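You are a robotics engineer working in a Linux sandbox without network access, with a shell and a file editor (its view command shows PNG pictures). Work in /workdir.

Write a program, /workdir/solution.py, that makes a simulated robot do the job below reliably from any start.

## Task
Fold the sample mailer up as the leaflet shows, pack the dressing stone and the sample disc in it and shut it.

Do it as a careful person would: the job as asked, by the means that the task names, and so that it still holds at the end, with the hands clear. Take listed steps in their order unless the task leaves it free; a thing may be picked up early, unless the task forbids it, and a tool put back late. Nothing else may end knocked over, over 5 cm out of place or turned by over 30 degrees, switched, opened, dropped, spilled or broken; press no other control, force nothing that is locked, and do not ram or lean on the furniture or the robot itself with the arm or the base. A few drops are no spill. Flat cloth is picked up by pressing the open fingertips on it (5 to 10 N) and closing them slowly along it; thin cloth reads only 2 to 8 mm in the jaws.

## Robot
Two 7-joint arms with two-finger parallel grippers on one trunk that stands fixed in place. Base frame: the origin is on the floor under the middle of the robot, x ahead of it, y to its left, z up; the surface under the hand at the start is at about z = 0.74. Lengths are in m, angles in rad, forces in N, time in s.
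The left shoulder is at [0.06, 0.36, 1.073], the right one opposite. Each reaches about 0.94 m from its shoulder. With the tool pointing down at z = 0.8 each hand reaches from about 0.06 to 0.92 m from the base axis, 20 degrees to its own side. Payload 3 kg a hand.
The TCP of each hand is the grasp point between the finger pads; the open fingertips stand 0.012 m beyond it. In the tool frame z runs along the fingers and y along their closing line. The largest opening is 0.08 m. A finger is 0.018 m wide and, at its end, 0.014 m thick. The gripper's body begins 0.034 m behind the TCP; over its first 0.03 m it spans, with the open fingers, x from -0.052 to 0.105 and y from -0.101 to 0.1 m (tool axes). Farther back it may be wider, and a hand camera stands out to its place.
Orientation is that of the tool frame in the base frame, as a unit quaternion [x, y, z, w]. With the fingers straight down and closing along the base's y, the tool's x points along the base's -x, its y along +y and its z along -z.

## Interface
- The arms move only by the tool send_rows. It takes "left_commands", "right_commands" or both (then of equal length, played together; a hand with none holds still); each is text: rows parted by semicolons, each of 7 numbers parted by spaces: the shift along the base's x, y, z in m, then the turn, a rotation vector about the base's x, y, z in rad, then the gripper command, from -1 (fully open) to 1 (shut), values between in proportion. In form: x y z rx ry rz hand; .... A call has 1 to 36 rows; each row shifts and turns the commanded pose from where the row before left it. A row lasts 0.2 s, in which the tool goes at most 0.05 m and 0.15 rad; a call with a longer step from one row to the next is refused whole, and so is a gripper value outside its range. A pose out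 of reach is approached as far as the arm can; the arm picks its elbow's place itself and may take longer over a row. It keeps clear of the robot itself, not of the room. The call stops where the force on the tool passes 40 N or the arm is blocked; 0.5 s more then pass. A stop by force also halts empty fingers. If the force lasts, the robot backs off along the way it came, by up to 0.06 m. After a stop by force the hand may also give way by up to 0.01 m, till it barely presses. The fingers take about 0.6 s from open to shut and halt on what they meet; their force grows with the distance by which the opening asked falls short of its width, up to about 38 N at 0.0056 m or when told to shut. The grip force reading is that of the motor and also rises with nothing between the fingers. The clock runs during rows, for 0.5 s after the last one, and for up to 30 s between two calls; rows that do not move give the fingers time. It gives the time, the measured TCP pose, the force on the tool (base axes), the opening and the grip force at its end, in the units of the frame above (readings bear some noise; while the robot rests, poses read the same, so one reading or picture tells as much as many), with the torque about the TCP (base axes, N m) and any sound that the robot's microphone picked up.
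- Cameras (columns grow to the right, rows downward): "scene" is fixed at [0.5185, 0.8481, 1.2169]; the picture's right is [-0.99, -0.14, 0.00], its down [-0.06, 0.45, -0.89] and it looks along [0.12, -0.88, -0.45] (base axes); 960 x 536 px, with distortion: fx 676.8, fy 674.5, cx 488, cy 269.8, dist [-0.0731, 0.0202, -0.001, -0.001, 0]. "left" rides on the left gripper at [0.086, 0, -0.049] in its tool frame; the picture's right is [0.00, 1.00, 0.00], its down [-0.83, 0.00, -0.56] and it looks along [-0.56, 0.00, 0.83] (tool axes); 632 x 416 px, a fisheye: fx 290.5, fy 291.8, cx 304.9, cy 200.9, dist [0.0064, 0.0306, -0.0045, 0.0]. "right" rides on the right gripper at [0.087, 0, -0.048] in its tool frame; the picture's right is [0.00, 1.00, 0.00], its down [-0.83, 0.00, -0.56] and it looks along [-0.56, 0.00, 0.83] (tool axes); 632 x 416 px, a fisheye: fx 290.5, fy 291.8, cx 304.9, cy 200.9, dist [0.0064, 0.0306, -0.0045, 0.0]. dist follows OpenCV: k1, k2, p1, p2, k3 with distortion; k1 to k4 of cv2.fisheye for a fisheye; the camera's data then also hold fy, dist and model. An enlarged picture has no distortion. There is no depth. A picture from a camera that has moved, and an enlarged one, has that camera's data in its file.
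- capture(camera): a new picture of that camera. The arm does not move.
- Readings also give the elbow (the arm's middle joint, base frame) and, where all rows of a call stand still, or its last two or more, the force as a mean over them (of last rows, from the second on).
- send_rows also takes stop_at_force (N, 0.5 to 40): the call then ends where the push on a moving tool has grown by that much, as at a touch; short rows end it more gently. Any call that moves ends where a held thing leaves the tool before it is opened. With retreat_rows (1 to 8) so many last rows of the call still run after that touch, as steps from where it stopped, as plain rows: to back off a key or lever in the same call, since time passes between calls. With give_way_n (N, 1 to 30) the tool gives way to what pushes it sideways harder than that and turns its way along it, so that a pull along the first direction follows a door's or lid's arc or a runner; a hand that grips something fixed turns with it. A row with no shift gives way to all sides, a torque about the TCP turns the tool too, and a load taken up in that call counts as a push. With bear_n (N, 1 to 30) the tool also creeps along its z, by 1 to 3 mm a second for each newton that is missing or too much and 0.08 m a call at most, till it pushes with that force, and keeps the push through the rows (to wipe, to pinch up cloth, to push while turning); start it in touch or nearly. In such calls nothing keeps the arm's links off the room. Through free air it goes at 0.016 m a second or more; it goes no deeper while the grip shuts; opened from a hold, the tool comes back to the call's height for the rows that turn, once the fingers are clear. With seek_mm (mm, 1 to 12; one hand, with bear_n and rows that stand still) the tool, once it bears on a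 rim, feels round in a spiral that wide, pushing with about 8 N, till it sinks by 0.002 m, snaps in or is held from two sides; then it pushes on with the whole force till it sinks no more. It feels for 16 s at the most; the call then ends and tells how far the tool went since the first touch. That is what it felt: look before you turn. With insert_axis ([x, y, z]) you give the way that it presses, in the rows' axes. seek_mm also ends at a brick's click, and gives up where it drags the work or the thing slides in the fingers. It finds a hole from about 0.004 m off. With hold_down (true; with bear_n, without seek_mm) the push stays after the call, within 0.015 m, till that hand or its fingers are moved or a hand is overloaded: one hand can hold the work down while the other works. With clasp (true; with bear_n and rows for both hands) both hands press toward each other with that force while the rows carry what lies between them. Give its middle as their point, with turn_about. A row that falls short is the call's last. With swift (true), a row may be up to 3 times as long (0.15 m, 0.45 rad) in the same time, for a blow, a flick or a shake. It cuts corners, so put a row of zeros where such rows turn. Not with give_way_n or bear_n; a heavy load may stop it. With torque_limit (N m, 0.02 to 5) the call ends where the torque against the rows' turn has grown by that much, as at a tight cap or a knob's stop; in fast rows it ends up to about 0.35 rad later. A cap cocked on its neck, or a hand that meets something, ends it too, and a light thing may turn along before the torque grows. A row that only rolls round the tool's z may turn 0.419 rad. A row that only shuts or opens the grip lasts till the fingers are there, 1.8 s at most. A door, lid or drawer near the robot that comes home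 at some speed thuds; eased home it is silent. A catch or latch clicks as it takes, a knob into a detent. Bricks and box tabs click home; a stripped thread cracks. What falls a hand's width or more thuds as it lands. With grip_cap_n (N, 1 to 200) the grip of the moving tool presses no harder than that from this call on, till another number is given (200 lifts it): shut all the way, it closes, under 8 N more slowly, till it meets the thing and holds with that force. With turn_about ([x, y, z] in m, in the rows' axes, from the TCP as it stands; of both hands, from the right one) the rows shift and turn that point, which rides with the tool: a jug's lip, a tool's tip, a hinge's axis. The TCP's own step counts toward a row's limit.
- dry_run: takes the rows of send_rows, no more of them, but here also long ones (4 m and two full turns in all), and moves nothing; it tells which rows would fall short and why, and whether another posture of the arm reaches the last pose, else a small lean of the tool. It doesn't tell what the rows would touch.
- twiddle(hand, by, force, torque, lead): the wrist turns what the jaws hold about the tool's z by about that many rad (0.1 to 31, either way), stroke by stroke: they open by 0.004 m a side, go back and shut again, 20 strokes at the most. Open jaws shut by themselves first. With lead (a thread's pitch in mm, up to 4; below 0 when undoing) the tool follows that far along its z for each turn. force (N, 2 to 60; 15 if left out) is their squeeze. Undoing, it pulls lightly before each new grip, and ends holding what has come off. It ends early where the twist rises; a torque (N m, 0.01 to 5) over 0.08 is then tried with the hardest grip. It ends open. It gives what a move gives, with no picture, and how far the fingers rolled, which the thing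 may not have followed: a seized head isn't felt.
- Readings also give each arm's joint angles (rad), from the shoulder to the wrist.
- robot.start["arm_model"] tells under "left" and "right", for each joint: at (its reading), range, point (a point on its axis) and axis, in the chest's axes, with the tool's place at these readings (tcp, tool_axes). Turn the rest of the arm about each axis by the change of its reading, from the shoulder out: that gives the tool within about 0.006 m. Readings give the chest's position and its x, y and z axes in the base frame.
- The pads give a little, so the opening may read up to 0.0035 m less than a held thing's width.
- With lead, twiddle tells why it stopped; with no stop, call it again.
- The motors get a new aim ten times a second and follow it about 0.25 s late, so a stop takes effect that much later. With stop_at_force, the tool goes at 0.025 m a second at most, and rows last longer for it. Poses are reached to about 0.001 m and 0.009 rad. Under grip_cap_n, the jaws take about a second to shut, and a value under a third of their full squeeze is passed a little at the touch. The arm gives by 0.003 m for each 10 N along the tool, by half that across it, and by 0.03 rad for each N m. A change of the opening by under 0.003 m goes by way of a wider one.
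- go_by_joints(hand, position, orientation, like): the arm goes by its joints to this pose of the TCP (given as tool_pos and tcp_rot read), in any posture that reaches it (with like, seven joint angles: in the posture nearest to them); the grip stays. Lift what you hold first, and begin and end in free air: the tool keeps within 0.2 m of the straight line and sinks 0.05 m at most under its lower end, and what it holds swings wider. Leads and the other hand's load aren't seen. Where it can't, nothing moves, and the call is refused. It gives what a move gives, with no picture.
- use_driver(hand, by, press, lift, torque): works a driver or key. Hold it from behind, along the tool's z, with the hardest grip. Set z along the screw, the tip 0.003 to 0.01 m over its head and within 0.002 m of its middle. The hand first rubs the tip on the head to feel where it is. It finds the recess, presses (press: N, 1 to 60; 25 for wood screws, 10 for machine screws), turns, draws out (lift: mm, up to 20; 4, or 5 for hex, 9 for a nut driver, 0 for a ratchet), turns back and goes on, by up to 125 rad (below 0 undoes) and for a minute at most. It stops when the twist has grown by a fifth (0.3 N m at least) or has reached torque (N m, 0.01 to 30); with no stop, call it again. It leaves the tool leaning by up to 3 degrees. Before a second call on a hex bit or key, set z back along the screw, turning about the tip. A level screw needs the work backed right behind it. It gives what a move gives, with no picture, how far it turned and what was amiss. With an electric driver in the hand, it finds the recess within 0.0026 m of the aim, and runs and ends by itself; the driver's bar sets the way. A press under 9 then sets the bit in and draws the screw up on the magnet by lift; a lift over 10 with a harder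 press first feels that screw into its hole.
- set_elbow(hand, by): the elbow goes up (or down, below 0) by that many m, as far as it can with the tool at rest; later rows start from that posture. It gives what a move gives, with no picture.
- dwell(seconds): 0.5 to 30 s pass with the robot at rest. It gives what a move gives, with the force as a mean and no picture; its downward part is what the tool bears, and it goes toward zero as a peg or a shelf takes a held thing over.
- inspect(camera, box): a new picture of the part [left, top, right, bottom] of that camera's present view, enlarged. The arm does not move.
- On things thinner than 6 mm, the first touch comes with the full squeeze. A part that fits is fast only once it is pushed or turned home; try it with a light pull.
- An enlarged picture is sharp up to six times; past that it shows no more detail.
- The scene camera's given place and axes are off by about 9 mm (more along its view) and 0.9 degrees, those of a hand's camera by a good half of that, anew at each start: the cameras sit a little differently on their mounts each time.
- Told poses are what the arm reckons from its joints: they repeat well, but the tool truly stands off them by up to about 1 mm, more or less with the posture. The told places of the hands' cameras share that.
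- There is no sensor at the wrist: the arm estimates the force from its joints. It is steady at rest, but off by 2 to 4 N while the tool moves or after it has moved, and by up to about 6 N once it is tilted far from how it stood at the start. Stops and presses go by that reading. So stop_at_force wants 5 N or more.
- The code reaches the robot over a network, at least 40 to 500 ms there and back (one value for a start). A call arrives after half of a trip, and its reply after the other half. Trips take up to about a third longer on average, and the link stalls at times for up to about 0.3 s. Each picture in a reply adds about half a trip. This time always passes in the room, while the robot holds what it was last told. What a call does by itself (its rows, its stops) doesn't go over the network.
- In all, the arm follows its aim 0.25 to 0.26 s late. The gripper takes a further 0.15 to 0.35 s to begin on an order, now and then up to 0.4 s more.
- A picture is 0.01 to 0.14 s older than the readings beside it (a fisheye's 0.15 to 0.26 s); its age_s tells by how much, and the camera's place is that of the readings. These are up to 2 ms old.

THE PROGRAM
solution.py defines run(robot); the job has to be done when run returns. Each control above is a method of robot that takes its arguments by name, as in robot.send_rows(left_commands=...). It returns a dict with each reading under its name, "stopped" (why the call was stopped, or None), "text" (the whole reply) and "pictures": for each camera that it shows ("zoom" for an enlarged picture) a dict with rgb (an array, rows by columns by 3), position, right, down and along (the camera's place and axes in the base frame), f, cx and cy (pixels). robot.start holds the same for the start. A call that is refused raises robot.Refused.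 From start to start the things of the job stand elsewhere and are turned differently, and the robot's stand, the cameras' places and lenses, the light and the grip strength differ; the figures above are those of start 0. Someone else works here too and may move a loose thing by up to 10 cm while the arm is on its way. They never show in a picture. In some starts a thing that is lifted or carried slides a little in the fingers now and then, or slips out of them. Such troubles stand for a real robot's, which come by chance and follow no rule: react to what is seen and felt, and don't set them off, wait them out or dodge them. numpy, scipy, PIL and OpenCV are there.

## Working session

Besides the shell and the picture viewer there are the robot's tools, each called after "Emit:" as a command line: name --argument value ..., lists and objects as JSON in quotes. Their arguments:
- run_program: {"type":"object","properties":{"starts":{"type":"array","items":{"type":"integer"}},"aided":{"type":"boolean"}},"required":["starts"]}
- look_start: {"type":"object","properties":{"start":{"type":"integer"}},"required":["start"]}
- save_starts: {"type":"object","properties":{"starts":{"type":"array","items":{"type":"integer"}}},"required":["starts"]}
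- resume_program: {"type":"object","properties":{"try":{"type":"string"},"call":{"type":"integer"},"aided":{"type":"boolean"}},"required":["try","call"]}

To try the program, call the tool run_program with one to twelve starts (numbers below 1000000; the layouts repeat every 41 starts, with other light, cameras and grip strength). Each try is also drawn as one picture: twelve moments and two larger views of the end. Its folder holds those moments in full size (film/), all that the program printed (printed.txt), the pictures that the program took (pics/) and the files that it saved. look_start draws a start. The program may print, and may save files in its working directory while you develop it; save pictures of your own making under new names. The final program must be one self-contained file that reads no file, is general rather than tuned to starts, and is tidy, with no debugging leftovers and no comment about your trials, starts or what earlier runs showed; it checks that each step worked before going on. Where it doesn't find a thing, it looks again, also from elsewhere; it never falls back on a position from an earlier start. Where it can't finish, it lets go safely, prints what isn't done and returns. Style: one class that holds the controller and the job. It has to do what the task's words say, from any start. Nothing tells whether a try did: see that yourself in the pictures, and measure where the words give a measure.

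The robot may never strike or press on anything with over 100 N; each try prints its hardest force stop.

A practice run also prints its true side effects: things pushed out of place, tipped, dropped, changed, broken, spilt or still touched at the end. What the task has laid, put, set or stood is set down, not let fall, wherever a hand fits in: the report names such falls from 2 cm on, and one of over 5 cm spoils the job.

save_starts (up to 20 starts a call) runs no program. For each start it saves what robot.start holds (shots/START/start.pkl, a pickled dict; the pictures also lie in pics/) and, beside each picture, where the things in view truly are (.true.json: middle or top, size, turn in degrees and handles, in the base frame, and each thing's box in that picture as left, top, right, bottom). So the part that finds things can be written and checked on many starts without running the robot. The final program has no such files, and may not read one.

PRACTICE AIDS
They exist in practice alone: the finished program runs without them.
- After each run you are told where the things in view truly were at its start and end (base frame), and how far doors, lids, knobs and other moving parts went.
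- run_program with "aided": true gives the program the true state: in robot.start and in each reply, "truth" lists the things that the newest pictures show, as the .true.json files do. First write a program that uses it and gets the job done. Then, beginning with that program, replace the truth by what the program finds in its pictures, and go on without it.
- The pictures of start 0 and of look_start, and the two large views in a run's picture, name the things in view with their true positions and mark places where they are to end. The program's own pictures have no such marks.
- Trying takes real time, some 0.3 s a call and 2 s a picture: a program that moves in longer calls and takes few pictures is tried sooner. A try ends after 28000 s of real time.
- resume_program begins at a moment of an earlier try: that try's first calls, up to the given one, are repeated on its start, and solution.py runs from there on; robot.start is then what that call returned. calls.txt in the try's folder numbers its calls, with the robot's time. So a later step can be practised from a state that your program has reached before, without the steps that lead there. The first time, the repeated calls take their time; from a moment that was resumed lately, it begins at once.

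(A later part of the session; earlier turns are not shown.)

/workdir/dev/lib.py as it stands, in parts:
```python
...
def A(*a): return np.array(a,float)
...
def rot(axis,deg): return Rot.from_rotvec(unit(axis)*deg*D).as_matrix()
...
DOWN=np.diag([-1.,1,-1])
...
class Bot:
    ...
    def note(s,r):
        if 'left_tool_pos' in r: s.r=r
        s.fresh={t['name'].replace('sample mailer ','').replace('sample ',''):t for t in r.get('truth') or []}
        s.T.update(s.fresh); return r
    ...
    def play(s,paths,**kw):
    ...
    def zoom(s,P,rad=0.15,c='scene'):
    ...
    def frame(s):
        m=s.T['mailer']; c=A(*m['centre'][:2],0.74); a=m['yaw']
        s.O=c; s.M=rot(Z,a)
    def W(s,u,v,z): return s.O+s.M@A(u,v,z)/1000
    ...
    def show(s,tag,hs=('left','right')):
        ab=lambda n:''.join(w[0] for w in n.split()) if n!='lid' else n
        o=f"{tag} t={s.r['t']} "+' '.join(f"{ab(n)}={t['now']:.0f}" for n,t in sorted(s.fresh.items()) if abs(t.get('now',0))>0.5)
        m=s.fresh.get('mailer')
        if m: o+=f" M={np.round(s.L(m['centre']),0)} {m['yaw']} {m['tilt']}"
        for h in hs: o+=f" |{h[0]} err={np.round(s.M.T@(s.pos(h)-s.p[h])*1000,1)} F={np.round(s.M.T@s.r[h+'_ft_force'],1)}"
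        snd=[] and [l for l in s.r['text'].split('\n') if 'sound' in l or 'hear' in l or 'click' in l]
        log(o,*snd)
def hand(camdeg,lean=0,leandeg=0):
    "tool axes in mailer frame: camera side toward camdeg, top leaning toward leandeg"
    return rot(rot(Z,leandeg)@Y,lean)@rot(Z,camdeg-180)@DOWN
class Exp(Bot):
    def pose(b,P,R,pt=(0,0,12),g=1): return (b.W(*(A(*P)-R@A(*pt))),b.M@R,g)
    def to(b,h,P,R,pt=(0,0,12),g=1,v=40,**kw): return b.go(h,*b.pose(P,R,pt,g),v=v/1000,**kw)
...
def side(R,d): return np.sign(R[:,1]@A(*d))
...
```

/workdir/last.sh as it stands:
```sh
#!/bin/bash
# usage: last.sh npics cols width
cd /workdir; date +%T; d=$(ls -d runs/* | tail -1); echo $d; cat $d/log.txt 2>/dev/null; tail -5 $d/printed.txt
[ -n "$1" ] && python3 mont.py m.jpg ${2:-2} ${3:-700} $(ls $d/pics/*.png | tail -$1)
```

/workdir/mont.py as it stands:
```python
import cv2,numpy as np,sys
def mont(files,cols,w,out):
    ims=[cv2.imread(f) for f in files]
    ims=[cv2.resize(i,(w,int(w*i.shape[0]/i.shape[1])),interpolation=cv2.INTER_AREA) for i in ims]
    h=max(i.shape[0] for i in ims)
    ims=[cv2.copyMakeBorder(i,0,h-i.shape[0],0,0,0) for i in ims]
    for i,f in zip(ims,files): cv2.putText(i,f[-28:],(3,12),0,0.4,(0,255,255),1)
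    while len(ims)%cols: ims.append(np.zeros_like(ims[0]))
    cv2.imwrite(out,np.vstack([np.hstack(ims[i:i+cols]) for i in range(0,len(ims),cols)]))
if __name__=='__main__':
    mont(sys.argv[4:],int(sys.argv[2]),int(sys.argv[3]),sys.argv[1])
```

```bash
cd /workdir
cat > dev/e7.py <<'E'
def run(robot):
    b=Exp(robot); b.frame(); b.show('s'); b.g['left']=1
    RR=hand(180,1.5,90); pt=(0,side(RR,Y)*53.5,12); U=-25
    for a,t in ((30,0),(30,10),(15,10),(2,10)):
        r=50
        b.play({'right':[b.pose((U,-54+13.5+1.5*np.sin(x*D)-r*np.cos(x*D),1.5+1.5*np.cos(x*D)+r*np.sin(x*D)),RR,pt,-1) for x,r in zip(np.linspace(66,a,8),np.linspace(50,54,8))]}); b.show('rev%d'%a,('right',))
        if t: b.note(robot.dwell(seconds=t)); b.show('dw',('right',))
        b.play({'right':[b.pose((U,-54+13.5+1.5*np.sin(x*D)-r*np.cos(x*D),1.5+1.5*np.cos(x*D)+r*np.sin(x*D)),RR,pt,-1) for x in np.linspace(a,75,6)]}); b.show('rel',())
    b.to('right',(U,-50,100),RR,pt,-1); b.to('right',(-122,-35,100),RR,g=1); b.to('right',(-122,-35,20),RR,g=1,v=15)
    for v in (-60,-80,-100):
        b.to('right',(-122,v,12),RR,g=1,v=8); b.show('ear',('right',))
    b.zoom(b.W(0,-50,50),0.25)
    b.note(robot.dwell(seconds=8))
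    b.to('right',(-122,-35,20),RR,g=1,v=15); b.show('rel',())
E
cat dev/lib.py dev/e7.py > solution.py
```

```text
(no output)
```

Emit:
resume_program --try "018_start39" --call 43 --aided true

```text
start 39: the program ran to its end; ended at 282 s after 21 calls; force stops 0; side effects: sample box back is still touched; picture: runs/019_start39/film.png
truly, at the start (base frame, m): sample mailer middle [0.59, -0.091, 0.741], turned -4.0 degrees; dressing stone middle [0.665, -0.387, 0.748], turned -81.0 degrees; sample mailer inside top [0.59, -0.087, 0.743], turned -4.0 degrees; sample disc middle [0.473, 0.306, 0.748], turned 31.0 degrees; sample mailer tuck flap middle [0.607, 0.155, 0.741], turned to -0.0 degrees (shut 90.0, open 0.0); sample mailer left lid wing middle [0.498, 0.084, 0.741], turned to 0.0 degrees (shut 90.0, open 0.0); sample mailer lid middle [0.602, 0.076, 0.741], turned to -0.0 degrees (shut 90.0, open 0.0); sample mailer left front ear middle [0.471, -0.166, 0.741], turned to -0.0 degrees (shut 90.0, open 0.0); sample mailer front wall middle [0.584, -0.175, 0.741], turned to 0.0 degrees (shut 90.0, open 0.0); sample mailer left back ear middle [0.482, 0.0, 0.741], turned to 0.0 degrees (shut 90.0, open 0.0); sample mailer back wall middle [0.596, -0.006, 0.741], turned to -0.0 degrees (shut 90.0, open 0.0); sample mailer right lid wing middle [0.706, 0.069, 0.741], turned to 0.0 degrees (shut 90.0, open 0.0); sample mailer right front ear middle [0.698, -0.182, 0.741], turned to -0.0 degrees (shut 90.0, open 0.0); sample mailer left outer wall middle [0.466, -0.082, 0.741], turned to -0.0 degrees (shut 90.0, open 0.0); sample mailer left wall top middle [0.433, -0.08, 0.741], turned to -0.0 degrees (shut 90.0, open 0.0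); sample mailer left inner wall middle [0.399, -0.077, 0.741], turned to -0.0 degrees (shut 90.0, open 0.0)
truly, at the end (base frame, m): sample mailer middle [0.592, -0.089, 0.742], turned -5.0 degrees; dressing stone middle [0.665, -0.387, 0.748], turned -81.0 degrees; sample mailer inside top [0.593, -0.085, 0.743], turned -5.0 degrees; sample disc middle [0.473, 0.306, 0.748], turned 31.0 degrees; sample mailer back wall middle [0.599, -0.005, 0.741], turned to -0.0 degrees (shut 90.0, open 0.0); sample mailer left outer wall middle [0.469, -0.079, 0.742], turned to 0.0 degrees (shut 90.0, open 0.0); sample mailer left front ear middle [0.473, -0.161, 0.752], turned to -1.5 degrees (shut 90.0, open 0.0); sample mailer left wall top middle [0.435, -0.077, 0.742], turned to -0.0 degrees (shut 90.0, open 0.0); sample mailer lid middle [0.606, 0.078, 0.742], turned to 0.2 degrees (shut 90.0, open 0.0); sample mailer left inner wall middle [0.402, -0.074, 0.742], turned to -0.0 degrees (shut 90.0, open 0.0); sample mailer left back ear middle [0.486, 0.003, 0.742], turned to 0.3 degrees (shut 90.0, open 0.0); sample mailer left lid wing middle [0.502, 0.086, 0.742], turned to 0.3 degrees (shut 90.0, open 0.0); sample mailer front wall middle [0.586, -0.171, 0.753], turned to 21.5 degrees (shut 90.0, open 0.0); sample mailer right back ear middle [0.712, -0.015, 0.742], turned to 0.2 degrees (shut 90.0, open 0.0); sample mailer right lid wing middle [0.71, 0.07, 0.742], turned to 0.2 degrees (shut 90.0, open 0.0); sample mailer tuck flap middle [0.612, 0.157, 0.742], turned to -0.0 degrees (shut 90.0, open 0.0)
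truly, parts that move: sample mailer tuck flap turns from 90 (shut) to 0 (open) degrees: -0 at the start, -0 to -0 on the way, -0 at the end; sample mailer left lid wing turns from 90 (shut) to 0 (open) degrees: 0 at the start, 0 to 0.3 on the way, 0.3 at the end; sample mailer lid turns from 90 (shut) to 0 (open) degrees: -0 at the start, -0 to 0.2 on the way, 0.2 at the end; sample mailer left front ear turns from 90 (shut) to 0 (open) degrees: -0 at the start, -4.3 to -0 on the way, -1.5 at the end; sample mailer front wall turns from 90 (shut) to 0 (open) degrees: 0 at the start, 0 to 137.9 on the way, 21.5 at the end; sample mailer left back ear turns from 90 (shut) to 0 (open) degrees: 0 at the start, 0 to 0.3 on the way, 0.3 at the end; sample mailer back wall turns from 90 (shut) to 0 (open) degrees: -0 at the start, -0 to 0.3 on the way, -0 at the end; sample mailer right lid wing turns from 90 (shut) to 0 (open) degrees: 0 at the start, 0 to 0.2 on the way, 0.2 at the end
```

```bash
cd /workdir; ./last.sh 1 1 900; tail -3 runs/018*/calls.txt
```

```text
15:42:18
runs/019_start39
s t=213.0 fw=45 lfe=-1 rfe=-1 M=[0. 0. 1.] -4.0 0 |l err=[0. 0. 0.] F=[-3.5  2.  22.7] |r err=[0. 0. 0.] F=[ 0.9  1.3 -2.2]
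rev30 t=215.3 fw=29 lfe=-1 rfe=-1 M=[0. 0. 1.] -4.0 0 |r err=[-0.4 -0.6 -0.7] F=[ 1.  -0.9  1.2]
rel t=217.3 fw=54 lfe=-1 rfe=-1 M=[0. 0. 2.] -4.0 0
rev30 t=219.6 fw=29 lfe=-1 rfe=-1 M=[0. 0. 1.] -4.0 0 |r err=[-0.4 -0.6 -0.6] F=[ 2.5 -0.2 -0.1]
dw t=230.3 fw=29 lfe=-1 rfe=-1 M=[0. 0. 1.] -4.0 0 |r err=[-0.4 -0.5 -0.3] F=[ 2.6 -2.1 -0.4]
rel t=232.2 fw=49 lfe=-1 rfe=-1 M=[0. 0. 2.] -4.0 0
rev15 t=234.5 fw=15 lfe=-1 rfe=-1 M=[0. 0. 1.] -4.0 0 |r err=[-0.5 -0.7  0.4] F=[-0.3 -1.8  2.5]
dw t=245.2 fw=15 lfe=-1 rfe=-1 M=[0. 0. 1.] -4.0 0 |r err=[-0.5 -0.  -0.2] F=[-0.1 -1.4  1.4]
rel t=247.1 fw=35 lfe=-1 rfe=-1 M=[0. 0. 2.] -4.0 0
rev2 t=249.4 fw=2 M=[0. 0. 1.] -4.0 0 |r err=[-0.1 -0.3  0.3] F=[1.7 0.2 0.3]
dw t=260.1 fw=2 M=[0. 0. 1.] -5.0 0 |r err=[-0.3 -0.7 -0. ] F=[ 1.4 -0.3  0.2]
rel t=262.0 fw=22 M=[0. 0. 2.] -5.0 0
ear t=268.4 fw=22 lfe=-1 M=[0. 0. 2.] -5.0 0 |r err=[ 0.8 -1.1 -0.8] F=[ 1.7 -0.3 -1.2]
ear t=269.7 fw=13 lfe=-1 M=[0. 0. 2.] -5.0 0 |r err=[ 0.3 -1.4  0.2] F=[ 0.6 -1.2 -0.5]
ear t=271.0 fw=9 lfe=-1 M=[0. 0. 1.] -5.0 0 |r err=[ 0.4 -0.7 -0.4] F=[ 0.8  0.2 -0.3]
rel t=282.0 fw=22 lfe=-2 M=[0. 0. 2.] -5.0 0
43 213.0 s send_rows
44 214.7 s send_rows
45 225.4 s dwell
```

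```bash
cd /workdir
cat > dev/model.py <<'E'
import sys; sys.path.insert(0,'dev')
from lib import *
from scipy.spatial import ConvexHull
def blank():
    P={}
    def add(name,parent,at,out,pts): P[name]=(parent,A(*at,1.5),np.cross(A(*out,0),Z),np.array(pts,float))
    def sym(half): return half+[(-u,v) for u,v in half[::-1]]
    add('base',None,(0,0),(1,0),sym([(93.3,-54),(93.3,54)]))
    add('front','base',(0,-54),(0,-1),sym([(90,-114.4),(90,-54)]))
    add('back','base',(0,54),(0,1),sym([(90,54),(90,115)]))
    add('lid','back',(0,115),(0,1),sym([(83,115),(83,219.6)]))
    add('tuck','lid',(0,219.6),(0,1),sym([(79.5,219.6),(79.5,254),(77,264),(69.5,271.5),(59.5,274)]))
    for s in(1,-1):
        m=lambda pts:[(s*u,v) for u,v in pts][::s]
        for w,f in(('front',-1),('back',1)):
            add((w+' ear',s),w,(s*90,0),(s,0),m([(90+d,f*(54+a)) for d,a in[(0,2.5),(49.3,6.5),(49.3,43),(24,57),(0,58.5)]][::f]))
        add(('outer',s),'base',(s*93.3,0),(s,0),m([(93.3,-55),(154.3,-55),(154.3,55),(93.3,55)]))
        add(('top',s),('outer',s),(s*154.3,0),(s,0),m([(154.3,-51),(161.1,-51),(161.1,51),(154.3,51)]))
        add(('inner',s),('top',s),(s*161.1,0),(s,0),m([(161.1,-51),(220.5,-48),(220.5,48),(161.1,51)]))
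        add(('wing',s),'lid',(s*82,0),(s,0),m([(82+d,115+a) for a,d in[(3.5,0),(4.5,9),(9,19),(16,28),(26,38),(36,46),(47,53),(82,53),(99,3),(99,0)]]))
    return P
PAN=blank()
def place(q):
    T={None:(np.eye(3),np.zeros(3))}
    for n,(par,at,ax,_) in PAN.items():
        R,t=T[par]; r=rot(ax,q.get(n,0)); T[n]=(R@r,t+R@(at-r@at))
    return T
def samples(poly,st=4):
    pts=[a+(b-a)*t for a,b in zip(poly,np.roll(poly,-1,0)) for t in np.linspace(0,1,int(np.linalg.norm(b-a)/2.5)+2)]
    lo,hi=poly.min(0),poly.max(0)
    pts+=[A(u,v) for u in np.arange(lo[0],hi[0],st) for v in np.arange(lo[1],hi[1],st) if cv2.pointPolygonTest(poly.astype('f4'),(u,v),False)>0]
    return np.c_[np.array(pts),np.full(len(pts),1.5)]
SM={n:samples(p[3]) for n,p in PAN.items()}
def cloud(q,names=None,skip=()):
    T=place(q); return np.vstack([SM[n]@T[n][0].T+T[n][1] for n in (names or PAN) if n not in skip])
def hull(v):
    v=np.array([(x,y,12-h) for x,y,h in v],float); e=np.unique(np.round(ConvexHull(v).equations,5),axis=0); return v,e
def prism(xh,y0,y1): return hull([(x,y,h) for x,h in xh for y in(y0,y1)])
PAD=prism([(-5,0),(5,0),(9,4),(-9,4),(9,18),(-9,18)],0,13.5)
FIN=hull([(x,y,h) for x in(-10,10) for y,h in[(3,18),(14,18),(25,35),(25,46),(3,46)]])
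cyl=lambda r,h0,h1,x0=0:hull([(x0+r*np.cos(a),r*np.sin(a),h) for a in np.arange(12)*np.pi/6 for h in(h0,h1)])
BODY=[prism([(-15,46),(15,46),(-25,60),(25,60),(-31,75),(31,75),(-31,112),(31,112)],-100,100),prism([(-54,57),(0,57),(0,97),(-54,97)],-15,15),
 prism([(100,61),(113,83),(92,97),(78,75)],-22,22),prism([(92,97),(85,86),(30,115),(30,130)],-15,15),cyl(45,112,300),prism([(-70,140),(0,140),(0,200),(-70,200)],-30,30)]
def sdf(e,P): return (P@e[:,:3].T+e[:,3]).max(1)
def clear(p,R,o,P,pad=(1,-1)):
    "clearance of points P from the hand with TCP p; pad: which pads count"
    Q=(P-p)@R; Q=Q[np.abs(Q[:,1])<135]
    if not len(Q): return 40
    c=[sdf(e,Q).min() for v,e in BODY]
    for f in(1,-1):
        F=Q*A(1,f,1)-A(0,o/2,0); c.append(sdf(FIN[1],F).min())
        if f in pad: c.append(sdf(PAD[1],F).min())
    return min(c)
def verts(p,R,o):
    return [v@R.T+p for v in [v for v,e in BODY]+[(v+A(0,o/2,0))*A(1,f,1) for v in(FIN[0],PAD[0]) for f in(1,-1)]]
def skin(p,R,o):
    out=[]
    for v in verts(p,R,o):
        for s in ConvexHull(v).simplices:
            for i in range(3):
                a,b=v[s[i]],v[s[i-1]]; out+=[a+(b-a)*t for t in np.linspace(0,1,int(np.linalg.norm(b-a)/15)+2)]
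    return np.unique(np.round(out),axis=0)
def touching(P,n,R,o,f):
    "TCP so that pad f rests on the plane through P with normal n, its middle over P"
    v=(PAD[0]-A(0,6.75,5))*A(1,f,1); return P+n*(-(v@R.T@n)).max()-R@A(0,f*(o/2+6.75),5)
def draw(q,hands,views=((0,90),(0,0),(90,0)),k=1.0,size=420):
    out=[]
    for az,el in views:
        V=rot(X,el)@rot(Z,-az); im=np.full((size,size,3),255,'u1'); T=place(q); items=[]
        for n,pn in PAN.items(): items.append((np.c_[pn[3],np.full(len(pn[3]),1.5)]@T[n][0].T+T[n][1],(30,110,200)))
        for i,h in enumerate(hands): items+=[(v,((200,60,0),(0,140,0))[i%2]) for v in verts(*h)]
        for v,c in items:
            w=v@V.T; xy=np.c_[size/2+k*w[:,0],size*(0.5 if el>60 else 0.85)-k*w[:,2]].astype('i4'); cv2.polylines(im,[cv2.convexHull(xy)],True,c,1,cv2.LINE_AA)
        out.append(im)
    return np.hstack(out)
E
cat > dev/opt_ear.py <<'E'
from model import *
import itertools
H=(A(-60,-54,52),hand(180,30,180),3); HS=skin(*H)
def state(kind,e):
    if kind=='back': return {'front':90,'back':np.interp(e,[0,90,155],[86,80,68]),'lid':-20,('back ear',1):e}
    if kind=='front': return {'front':90,'back':70,'lid':-20,('back ear',1):82,('front ear',1):e}
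for kind in('back','front'):
  n=(kind+' ear',1); fs=1 if kind=='back' else -1
  data=[]
  for e in(-12,45,90,125,155):
    q=state(kind,e); R,t=place(q)[n]
    P=cloud(q,skip=[n]); P=P[(P[:,2]>4)&(P[:,0]>-100)]
    data.append((R,t,np.vstack([P,HS]),cloud(q,[n])))
  res=[]
  rng=np.random.default_rng(0)
  def score(x,f,o):
    cam,lx,ly,a=x; R=hand(cam,np.hypot(lx,ly),np.arctan2(ly,lx)/D); cs=[]
    for Re,t,P,E in data:
        p=touching(Re@A(90+36,fs*(54+a),0)+t,-Re[:,2],R,o,f)
        cs.append(min(clear(p,R,o,P)-1.5,3*(clear(p,R,o,E,(-f,))-1.5)+5,min(v[:,2].min() for v in verts(p,R,o))-3))
    return cs
  from scipy.optimize import minimize
  for f in(1,-1):
    for cam in range(0,360,90):
      for o in (80,):
        xs=[A(cam+rng.uniform(-45,45),rng.uniform(-10,55),rng.uniform(-55,55),28) for i in range(40)]
        x=max(xs,key=lambda x:min(score(x,f,o)))
        r=minimize(lambda y:-min(score((*y,28),f,o)),x[:3],method='Nelder-Mead',options=dict(maxfev=80,initial_simplex=x[:3]+np.r_[np.zeros((1,3)),10*np.eye(3)]))
        print(kind,'f',f,'o',o,'cam %.0f lean %.0f to %.0f'%(r.x[0],np.hypot(*r.x[1:]),np.arctan2(r.x[2],r.x[1])/D),np.round(score((*r.x,28),f,o),1),flush=True)
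E
time python3 dev/opt_ear.py
```

```text
back f 1 o 80 cam 50 lean 74 to -57 [-17.6 -14.3 -17.4 -17.6  -9. ]
back f 1 o 80 cam 137 lean 40 to -29 [-6.9 -2.7 -6.2 -6.9 -2.9]
back f 1 o 80 cam 202 lean 37 to 5 [-1.4 -8.4 -3.7 -3.8 -8.6]
back f 1 o 80 cam 260 lean 27 to -58 [-15.6 -10.6  -5.8  -2.5  -3.9]
back f -1 o 80 cam -11 lean 37 to -14 [-3.5 -6.2 -0.5 -2.1 -6.2]
back f -1 o 80 cam 31 lean 34 to 3 [-9.5 -9.5 -4.4 -8.2 -8.6]
back f -1 o 80 cam 240 lean 63 to -7 [-6.9 -6.4  0.7 -3.4 -6.2]
back f -1 o 80 cam 306 lean 54 to -20 [-2.5  3.2  7.1  4.3 -2.6]
front f 1 o 80 cam 50 lean 56 to 2 [5.  7.9 7.9 7.1 5. ]
front f 1 o 80 cam 58 lean 10 to -19 [ 5.7  9.3 -0.2 -0.4 -0.4]
front f 1 o 80 cam 181 lean 9 to -92 [-0.1 -0.3 -0.1 -0.3  1.3]
front f 1 o 80 cam 285 lean 11 to 21 [-0.2 -0.2 -0.2 -0.2 -0.2]
front f -1 o 80 cam -43 lean 9 to -84 [0.2 3.3 0.2 0.2 1.5]
front f -1 o 80 cam 58 lean 10 to -31 [-0.7  1.5 -0.5  2.  -0.7]
front f -1 o 80 cam 235 lean 17 to 24 [ 2.3 13.3  5.2  4.3  2.3]
front f -1 o 80 cam 236 lean 53 to -2 [4.5 7.5 7.5 7.5 4.5]
real	0m35.530s
user	0m33.809s
sys	0m1.581s
```

```bash
cd /workdir; cat > dev/opt_ear.py <<'E'
from model import *
from scipy.optimize import minimize
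H=(A(-60,-54,52),hand(180,30,180),3); HS=skin(*H)
def state(kind,e):
    if kind=='back': return {'front':90,'back':np.interp(e,[0,90,155],[84,80,68]),'lid':-20,('back ear',1):e}
    if kind=='front': return {'front':90,'back':70,'lid':-20,('back ear',1):82,('front ear',1):e}
kind=sys.argv[1]
n=(kind+' ear',1); fs=1 if kind=='back' else -1
for e in(-12,155):
  q=state(kind,e); Re,t=place(q)[n]
  P=cloud(q,skip=[n]); P=np.vstack([P[(P[:,2]>4)&(P[:,0]>-100)],HS]); E=cloud(q,[n])
  rng=np.random.default_rng(0)
  def score(x,f):
    cam,lx,ly,a,o=x; R=hand(cam,np.hypot(lx,ly),np.arctan2(ly,lx)/D); a=np.clip(a,20,34); o=np.clip(o,0,80)
    p=touching(Re@A(90+38,fs*(54+a),0)+t,-Re[:,2],R,o,f)
    return min(clear(p,R,o,P)-1.5,3*(clear(p,R,o,E,(-f,))-1.5)+8,min(v[:,2].min() for v in verts(p,R,o))-3)
  for f in(1,-1):
    for cam in range(0,360,60):
        xs=[A(cam+rng.uniform(-30,30),rng.uniform(-10,55),rng.uniform(-55,55),30,rng.uniform(0,100)) for i in range(80)]
        x=max(xs,key=lambda x:score(x,f))
        r=minimize(lambda y:-score(y,f),x,method='Nelder-Mead',options=dict(maxfev=200,initial_simplex=x+np.r_[np.zeros((1,5)),10*np.eye(5)]))
        if -r.fun>1: print(kind,e,'f',f,'cam %.0f lean %.0f to %.0f a %.0f o %.0f'%(r.x[0],np.hypot(*r.x[1:3]),np.arctan2(r.x[2],r.x[1])/D,*r.x[3:]),round(-r.fun,1),flush=True)
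E
python3 dev/opt_ear.py back > /tmp/a & python3 dev/opt_ear.py front > /tmp/b; wait; cat /tmp/a /tmp/b
```

```text
back -12 f 1 cam 12 lean 39 to 24 a 39 o 46 4.5
back -12 f 1 cam 28 lean 41 to 26 a 34 o 80 7.1
back -12 f 1 cam 130 lean 59 to -7 a 35 o 75 7.5
back -12 f 1 cam 180 lean 51 to 8 a 37 o 67 17.7
back -12 f 1 cam 212 lean 52 to 35 a 34 o 102 20.6
back -12 f 1 cam 263 lean 46 to 81 a 34 o 71 18.7
back -12 f -1 cam -28 lean 66 to 16 a 38 o 82 2.3
back -12 f -1 cam 81 lean 40 to 91 a 34 o 99 10.6
back -12 f -1 cam 174 lean 45 to 23 a 44 o 22 7.6
back -12 f -1 cam 259 lean 55 to 41 a 41 o 80 16.4
back -12 f -1 cam 240 lean 51 to 35 a 67 o -49 12.9
back 155 f 1 cam 34 lean 50 to -35 a 34 o 85 5.9
back 155 f 1 cam 71 lean 37 to -54 a 44 o 59 16.3
back 155 f 1 cam 117 lean 58 to -12 a 28 o 91 10.6
back 155 f 1 cam 144 lean 14 to -16 a 40 o 97 3.1
back 155 f 1 cam 270 lean 13 to -90 a 32 o 54 16.4
back 155 f 1 cam 285 lean 29 to -143 a 32 o 74 16.3
back 155 f -1 cam 92 lean 25 to -96 a 30 o 109 16.8
back 155 f -1 cam 95 lean 26 to -104 a 38 o 52 16.9
back 155 f -1 cam 247 lean 41 to -32 a 51 o 103 15.7
back 155 f -1 cam 268 lean 32 to -10 a 32 o 102 12.3
front -12 f 1 cam -13 lean 11 to -96 a 34 o 129 24.3
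front -12 f 1 cam 37 lean 31 to -89 a 44 o 102 21.5
front -12 f 1 cam 119 lean 46 to -61 a 40 o 65 24.0
front -12 f 1 cam 197 lean 21 to -89 a 39 o -3 18.5
front -12 f 1 cam 273 lean 34 to -89 a 38 o 70 21.5
front -12 f 1 cam 325 lean 33 to -44 a 37 o 24 23.3
front -12 f -1 cam 17 lean 21 to -89 a 45 o -1 18.5
front -12 f -1 cam 93 lean 45 to -87 a 47 o 29 24.0
front -12 f -1 cam 121 lean 46 to -59 a 42 o 51 23.9
front -12 f -1 cam 168 lean 12 to -81 a 57 o 84 24.0
front -12 f -1 cam 217 lean 30 to -95 a 42 o 92 21.9
front -12 f -1 cam 281 lean 48 to -43 a 34 o 85 17.9
front 155 f 1 cam 45 lean 13 to 50 a 66 o -1 8.5
front 155 f 1 cam 55 lean 42 to 21 a 33 o 21 9.7
front 155 f 1 cam 123 lean 31 to 4 a 37 o 95 10.7
front 155 f 1 cam 199 lean 4 to 161 a 34 o 82 10.9
front 155 f 1 cam 201 lean 26 to 78 a 40 o 102 12.1
front 155 f 1 cam 287 lean 22 to 23 a 44 o -1 12.8
front 155 f -1 cam 8 lean 8 to 93 a 38 o 62 15.1
front 155 f -1 cam 19 lean 26 to 101 a 44 o 102 12.1
front 155 f -1 cam 88 lean 21 to 0 a 50 o -2 10.7
front 155 f -1 cam 244 lean 11 to 71 a 80 o -9 9.6
front 155 f -1 cam 270 lean 35 to 23 a 34 o 74 14.7
front 155 f -1 cam 274 lean 42 to 13 a 35 o 69 15.6
```

```bash
cd /workdir; cat > dev/opt2.py <<'E'
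from model import *
from scipy.optimize import minimize
kind=sys.argv[1]
H=(A(-60,-54,52),hand(180,30,180),3) if kind!='wing' else (A(-30,54,211),hand(180),3); HS=skin(*H)
BOX={'front':90,'back':90,**{(n,s):90 for s in(1,-1) for n in('front ear','back ear','outer','top','inner')}}
def state(kind,e):
    if kind=='back': return {'front':90,'back':np.interp(e,[0,90,155],[84,80,68]),'lid':-20,('back ear',1):e}
    if kind=='front': return {'front':90,'back':70,'lid':-20,('back ear',1):82,('front ear',1):e}
    return {**BOX,('wing',1):e}
n=(kind+' ear',1) if kind!='wing' else ('wing',1); fs=-1 if kind=='front' else 1
data=[]
for e in(-15,20,60,95,125,158):
  q=state(kind,max(e,0)); Re,t=place(state(kind,e))[n]
  P=cloud(q,skip=[n]); P=np.vstack([P[(P[:,2]>4)&(P[:,0]>-100)],HS]); data.append((e,Re,t,P,cloud(q,[n])))
def score(x,f):
  cs=[]
  for e,Re,t,P,E in data:
    k=(e+15)/173; cam,lx,ly=x[:3]*(1-k)+x[3:6]*k; R=hand(cam,np.hypot(lx,ly),np.arctan2(ly,lx)/D); o=np.clip(x[6],0,80)
    p=touching(Re@(A(90+37,fs*(54+30),0) if kind!='wing' else A(82+40,180,0))+t,-Re[:,2],R,o,f)
    cs.append(min(clear(p,R,o,P)-1.5,3*(clear(p,R,o,E,(-f,))-1.5)+12,min(v[:,2].min() for v in verts(p,R,o))-3))
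  return np.array(cs)
X0={'back':[(-1,[265,40,30,265,35,-8,80])],'front':[(-1,[270,35,-15,270,35,12,80])],'wing':[(-1,[270,40,20,270,55,-15,80]),(1,[270,40,20,270,55,-15,80]),(1,[180,70,10,180,70,-10,80]),(-1,[180,70,10,180,70,-10,80]),(-1,[225,40,20,225,40,-30,80]),(1,[225,40,20,225,40,-30,80]),(1,[135,50,10,135,40,-30,80])]}
for f,x in X0[kind]:
    x=A(*x); print('init',np.round(score(x,f),1))
    r=minimize(lambda y:-min(score(y,f))+0.04*np.linalg.norm(y[:3]-y[3:6]),x,method='Nelder-Mead',options=dict(maxfev=350,initial_simplex=x+np.r_[np.zeros((1,7)),-10*np.eye(7)]))
    print(kind,f,np.round(r.x),np.round(score(r.x,f),1),flush=True)
E
(python3 dev/opt2.py back;python3 dev/opt2.py front) > /tmp/a & python3 dev/opt2.py wing > /tmp/b; wait; cat /tmp/a /tmp/b
```

```text
init [  3.7 -32.  -16.1  -2.4   7.8  10.3]
back -1 [255.  39.  33. 262.  35.   2.  76.] [  8.8 -15.3 -15.3 -13.   -1.8   1.4]
init [17.9  8.8 15.2 15.2 15.4 12.4]
front -1 [254.  46.  -1. 274.  35.  12.  76.] [14.2 16.3 18.1 15.7 14.6 13.7]
init [ 18.4  -5.4   8.1   6.6  -3.5 -10.5]
wing -1 [240.  50.   3. 289.  74. -40.  98.] [26.6 10.1 14.9 26.9 18.3 10.1]
init [20.4 20.5 16.2 19.4 15.1 -1.1]
wing 1 [268.  35.  -1. 273.  40. -14.  90.] [12.4 13.  17.  26.3 23.9 12.4]
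init [25.1 28.2 20.6 30.  16.7 -0.7]
wing 1 [179.  80. -19. 159.  85. -25. 105.] [20.2 22.9 25.7 24.8 12.2 12.1]
init [25.1 27.8 20.6 30.7 16.7 -0.7]
wing -1 [176.  82. -17. 173.  87. -25. 100.] [14.1 12.1 25.8 24.1 22.5 12.1]
init [ 22.7  20.1  12.4  -9.3 -13.9 -14.9]
wing -1 [234.  76. -10. 242.  67. -46.  76.] [25.4 13.  13.  13.  13.9 13. ]
init [27.7 20.9 13.3 10.4  5.6 -7.1]
wing 1 [228.  41.  14. 218.  30. -25.  84.] [27.4 20.5 11.   6.8  1.2 -2.9]
init [16.8 22.8 23.  14.4 16.3  1. ]
wing 1 [153.  68. -36. 156.  71. -31.  53.] [17.3 19.6 27.7 21.7 17.9 12.2]
```

```bash
cd /workdir
cat > dev/opt3.py <<'E'
from model import *
import itertools
H=(A(-60,-54,52),hand(180,30,180),3); HS=skin(*H)
def state(e): return {'front':90,'back':np.interp(e,[0,15,90,155],[82,88,82,68]),'lid':-22,('back ear',1):e}
n=('back ear',1); ES=(-10,15,40,65,95,125,158); f=int(sys.argv[1])
C=np.arange(0,360,15);LX=np.arange(0,61,10);LY=np.arange(-40,41,10); S=np.zeros((2,len(ES),len(C),len(LX),len(LY)))
for ie,e in enumerate(ES):
  q=state(max(e,0)); Re,t=place(state(e))[n]
  P=cloud(q,skip=[n]); P=np.vstack([P[(P[:,2]>4)&(P[:,0]>-100)][::3],HS[::2]]); E=cloud(q,[n])
  for io,ic,ix,iy in itertools.product(range(2),range(len(C)),range(len(LX)),range(len(LY))):
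    cam,lx,ly,o=C[ic],LX[ix],LY[iy],80*io; R=hand(cam,np.hypot(lx,ly),np.arctan2(ly,lx)/D)
    p=touching(Re@A(90+np.interp(e,[40,125],[41,37]),54+30,0)+t,-Re[:,2],R,o,f)
    S[io,ie,ic,ix,iy]=min(clear(p,R,o,P)-1.5,3*(clear(p,R,o,E,(-f,))-1.5)+14,min(v[:,2].min() for v in verts(p,R,o))-3)
from scipy.ndimage import maximum_filter
for io in(0,1):
  B=[S[io,0]]
  for ie in range(1,len(ES)): B.append(np.minimum(S[io,ie],maximum_filter(B[-1],3,mode=('wrap','nearest','nearest'))))
  m=S[io].min(0); i=np.unravel_index(m.argmax(),m.shape); print(f,io,'const',C[i[0]],LX[i[1]],LY[i[2]],np.round(S[io][(slice(None),*i)],1))
  for ic in range(len(C)):
    if B[-1][ic].max()<5: continue
    i=(ic,*np.unravel_index(B[-1][ic].argmax(),m.shape[1:])); path=[i]
    for ie in range(len(ES)-2,-1,-1):
        nb=[((i[0]+a)%len(C),i[1]+b,i[2]+c,abs(a)+abs(b)+abs(c)) for a,b,c in itertools.product((0,-1,1),repeat=3) if 0<=i[1]+b<len(LX) and 0<=i[2]+c<len(LY)]
        i=max(nb,key=lambda j:min(B[ie][j[:3]],B[-1][ic].max())-0.3*j[3])[:3]; path.append(i)
    print('  ',' '.join(f'({C[j[0]]},{LX[j[1]]},{LY[j[2]]}){S[(io,k,*j)]:.0f}' for k,j in enumerate(path[::-1])))
E
python3 dev/opt3.py 1 > /tmp/a & python3 dev/opt3.py -1 > /tmp/b; wait; cat /tmp/a /tmp/b
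```

```text
1 0 const 315 40 -10 [-0.6 -0.2  4.1  5.9  8.7  8.4 -2.1]
1 1 const 105 50 -20 [6.3 9.5 4.3 4.7 1.1 4.8 9.2]
   (120,50,-40)9 (105,50,-30)8 (90,40,-30)8 (75,40,-30)10 (75,30,-30)8 (75,20,-30)14 (60,20,-30)11
   (120,50,-40)9 (105,50,-30)8 (90,40,-30)8 (75,40,-30)10 (75,30,-30)8 (75,20,-30)14 (75,20,-30)11
   (120,50,-40)9 (105,50,-30)8 (90,40,-30)8 (75,40,-30)10 (75,40,-30)9 (90,40,-20)10 (90,40,-20)10
   (150,60,-10)10 (135,60,-20)9 (135,50,-10)10 (135,40,0)10 (120,40,-10)9 (105,50,-10)9 (105,50,-20)9
   (180,50,20)14 (180,50,20)11 (165,50,20)15 (150,50,10)10 (135,50,0)13 (120,40,0)10 (120,40,-10)10
-1 0 const 135 50 -20 [-0.7  0.2  3.6  5.   8.1  9.8  1.6]
   (180,40,-10)8 (180,40,-10)7 (165,40,-10)7 (150,40,-10)6 (135,40,-20)7 (120,30,-20)9 (105,20,-30)6
-1 1 const 300 50 -20 [-0.8  7.8 10.4 12.4 15.1  6.3 -1.1]
   (315,30,-20)6 (300,40,-20)8 (285,40,-20)11 (270,40,-20)15 (255,40,-20)16 (240,40,-20)9 (225,40,-20)5
   (315,30,-20)6 (300,40,-20)8 (285,30,-30)11 (285,30,-30)18 (270,30,-30)20 (255,30,-30)15 (240,30,-30)9
   (345,40,10)10 (330,40,0)12 (315,30,0)10 (300,30,-10)13 (285,30,-20)21 (270,30,-20)18 (255,30,-20)13
   (345,40,10)10 (330,40,0)12 (315,30,0)10 (300,30,-10)13 (285,30,-10)20 (270,30,-10)17 (270,30,-10)11
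   (345,40,10)10 (330,40,0)12 (315,40,0)15 (300,40,0)13 (285,40,0)14 (285,40,0)17 (285,40,0)10
```

```bash
cd /workdir
sed -i "s/'lid':-22/'lid':6/" dev/opt3.py; python3 dev/opt3.py 1 > /tmp/a & python3 dev/opt3.py -1 > /tmp/b; wait; cat /tmp/a /tmp/b
```

```text
1 0 const 285 30 -30 [-5.4 -1.9  1.3  3.4  6.1  4.  -6.8]
1 1 const 135 60 -10 [ 5.2  8.3  2.  -3.  -1.  -4.4  4.2]
   (105,50,-30)5 (105,40,-30)10 (90,40,-30)7 (75,40,-30)7 (60,40,-30)6 (75,30,-40)5 (75,30,-40)6
-1 0 const 135 50 -30 [-2.4  3.7 -2.3 -3.4 -4.6 -3.6 -1.1]
-1 1 const 300 60 -20 [-3.2  0.6  1.8  3.7  6.5  5.6 -1.2]
```

```bash
cd /workdir; cat > dev/opt4.py <<'E'
from model import *
from scipy.optimize import differential_evolution as de
import itertools
BOX={'front':90,'back':90,**{(n,s):90 for s in(1,-1) for n in('outer','top','inner')}}
C=np.array(list(itertools.product((-50,50),(-16,16),(-8.5,8.5))),float)
def parts(x):
    u,v,z,yaw,tilt,roll,s,pitch=x
    Rs=rot(Z,yaw)@rot(Y,tilt)@rot(X,roll); c=A(u,v,z); R=Rs@rot(Y,pitch)@DOWN
    p=c+Rs@A(s,0,3.5)-R@A(0,0,6)   # pad point 6 above the tip lies 5 under the top
    return c,Rs,p,R
for lid in map(float,sys.argv[1:]):
  q={**BOX,'lid':lid}; P=cloud(q,['front','back','lid','tuck']+[(n,s) for s in(1,-1) for n in('outer','top','inner','wing')]); P=P[P[:,2]>35]; P=P[(np.abs(P[:,2]-62)<4)|(np.arange(len(P))%4==0)]
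  def cl(x):
    c,Rs,p,R=parts(x); K=C@Rs.T+c
    return clear(p,R,36,P)-1.5-3,52.5-5-np.abs(K[:,1]).max(),70-np.abs(K[:,0]).max(),K[:,2].min()-4
  f=lambda x:x[2]+0.02*abs(x[4])+0.02*abs(x[5])+0.01*abs(x[7])+10*sum(max(0,-c) for c in cl(x))
  for yr in((0,90),(90,180)):
    r=de(f,[(-30,30),(-25,25),(11,60),yr,(-35,35),(-25,25),(-38,38),(-30,45)],popsize=8,maxiter=150,seed=1,polish=False)
    print(lid,np.round(r.x),'drop',round(r.x[2]-11.5),np.round(cl(r.x),1),flush=True)
E
python3 dev/opt4.py -10 -25 > /tmp/a & python3 dev/opt4.py -40 -55 > /tmp/b; wait; cat /tmp/a /tmp/b
```

```text
-10.0 [ -9.   0.  37.  90. -30.   0.   9.   0.] drop 25 [ 3.3  0.  44.9  0. ]
-10.0 [ -6.  -0.  37. 128. -29.  -5.   2.   3.] drop 25 [ 0.   0.  22.3  0.1]
-25.0 [  1.   6.  35.   1.  21.  25. -38. -20.] drop 24 [ 0.  22.2 17.9  0.3]
-25.0 [ 10.  -9.  33. 154. -19. -19.  34.   8.] drop 21 [0.2 1.  8.2 0.1]
-40.0 [-11.   5.  29.   4.  14.  16. -37. -15.] drop 17 [ 0.1 21.   8.8  0. ]
-40.0 [  8. -11.  29. 156. -15. -14.  38.   6.] drop 17 [0.  0.4 9.9 0.1]
-55.0 [ -9.   2.  25.   3.  12.  11. -38. -12.] drop 14 [ 0.1 25.7  9.9  0. ]
-55.0 [  1. -11.  25. 160. -12. -10.  38.   7.] drop 13 [ 0.1  3.3 16.1  0.1]
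```

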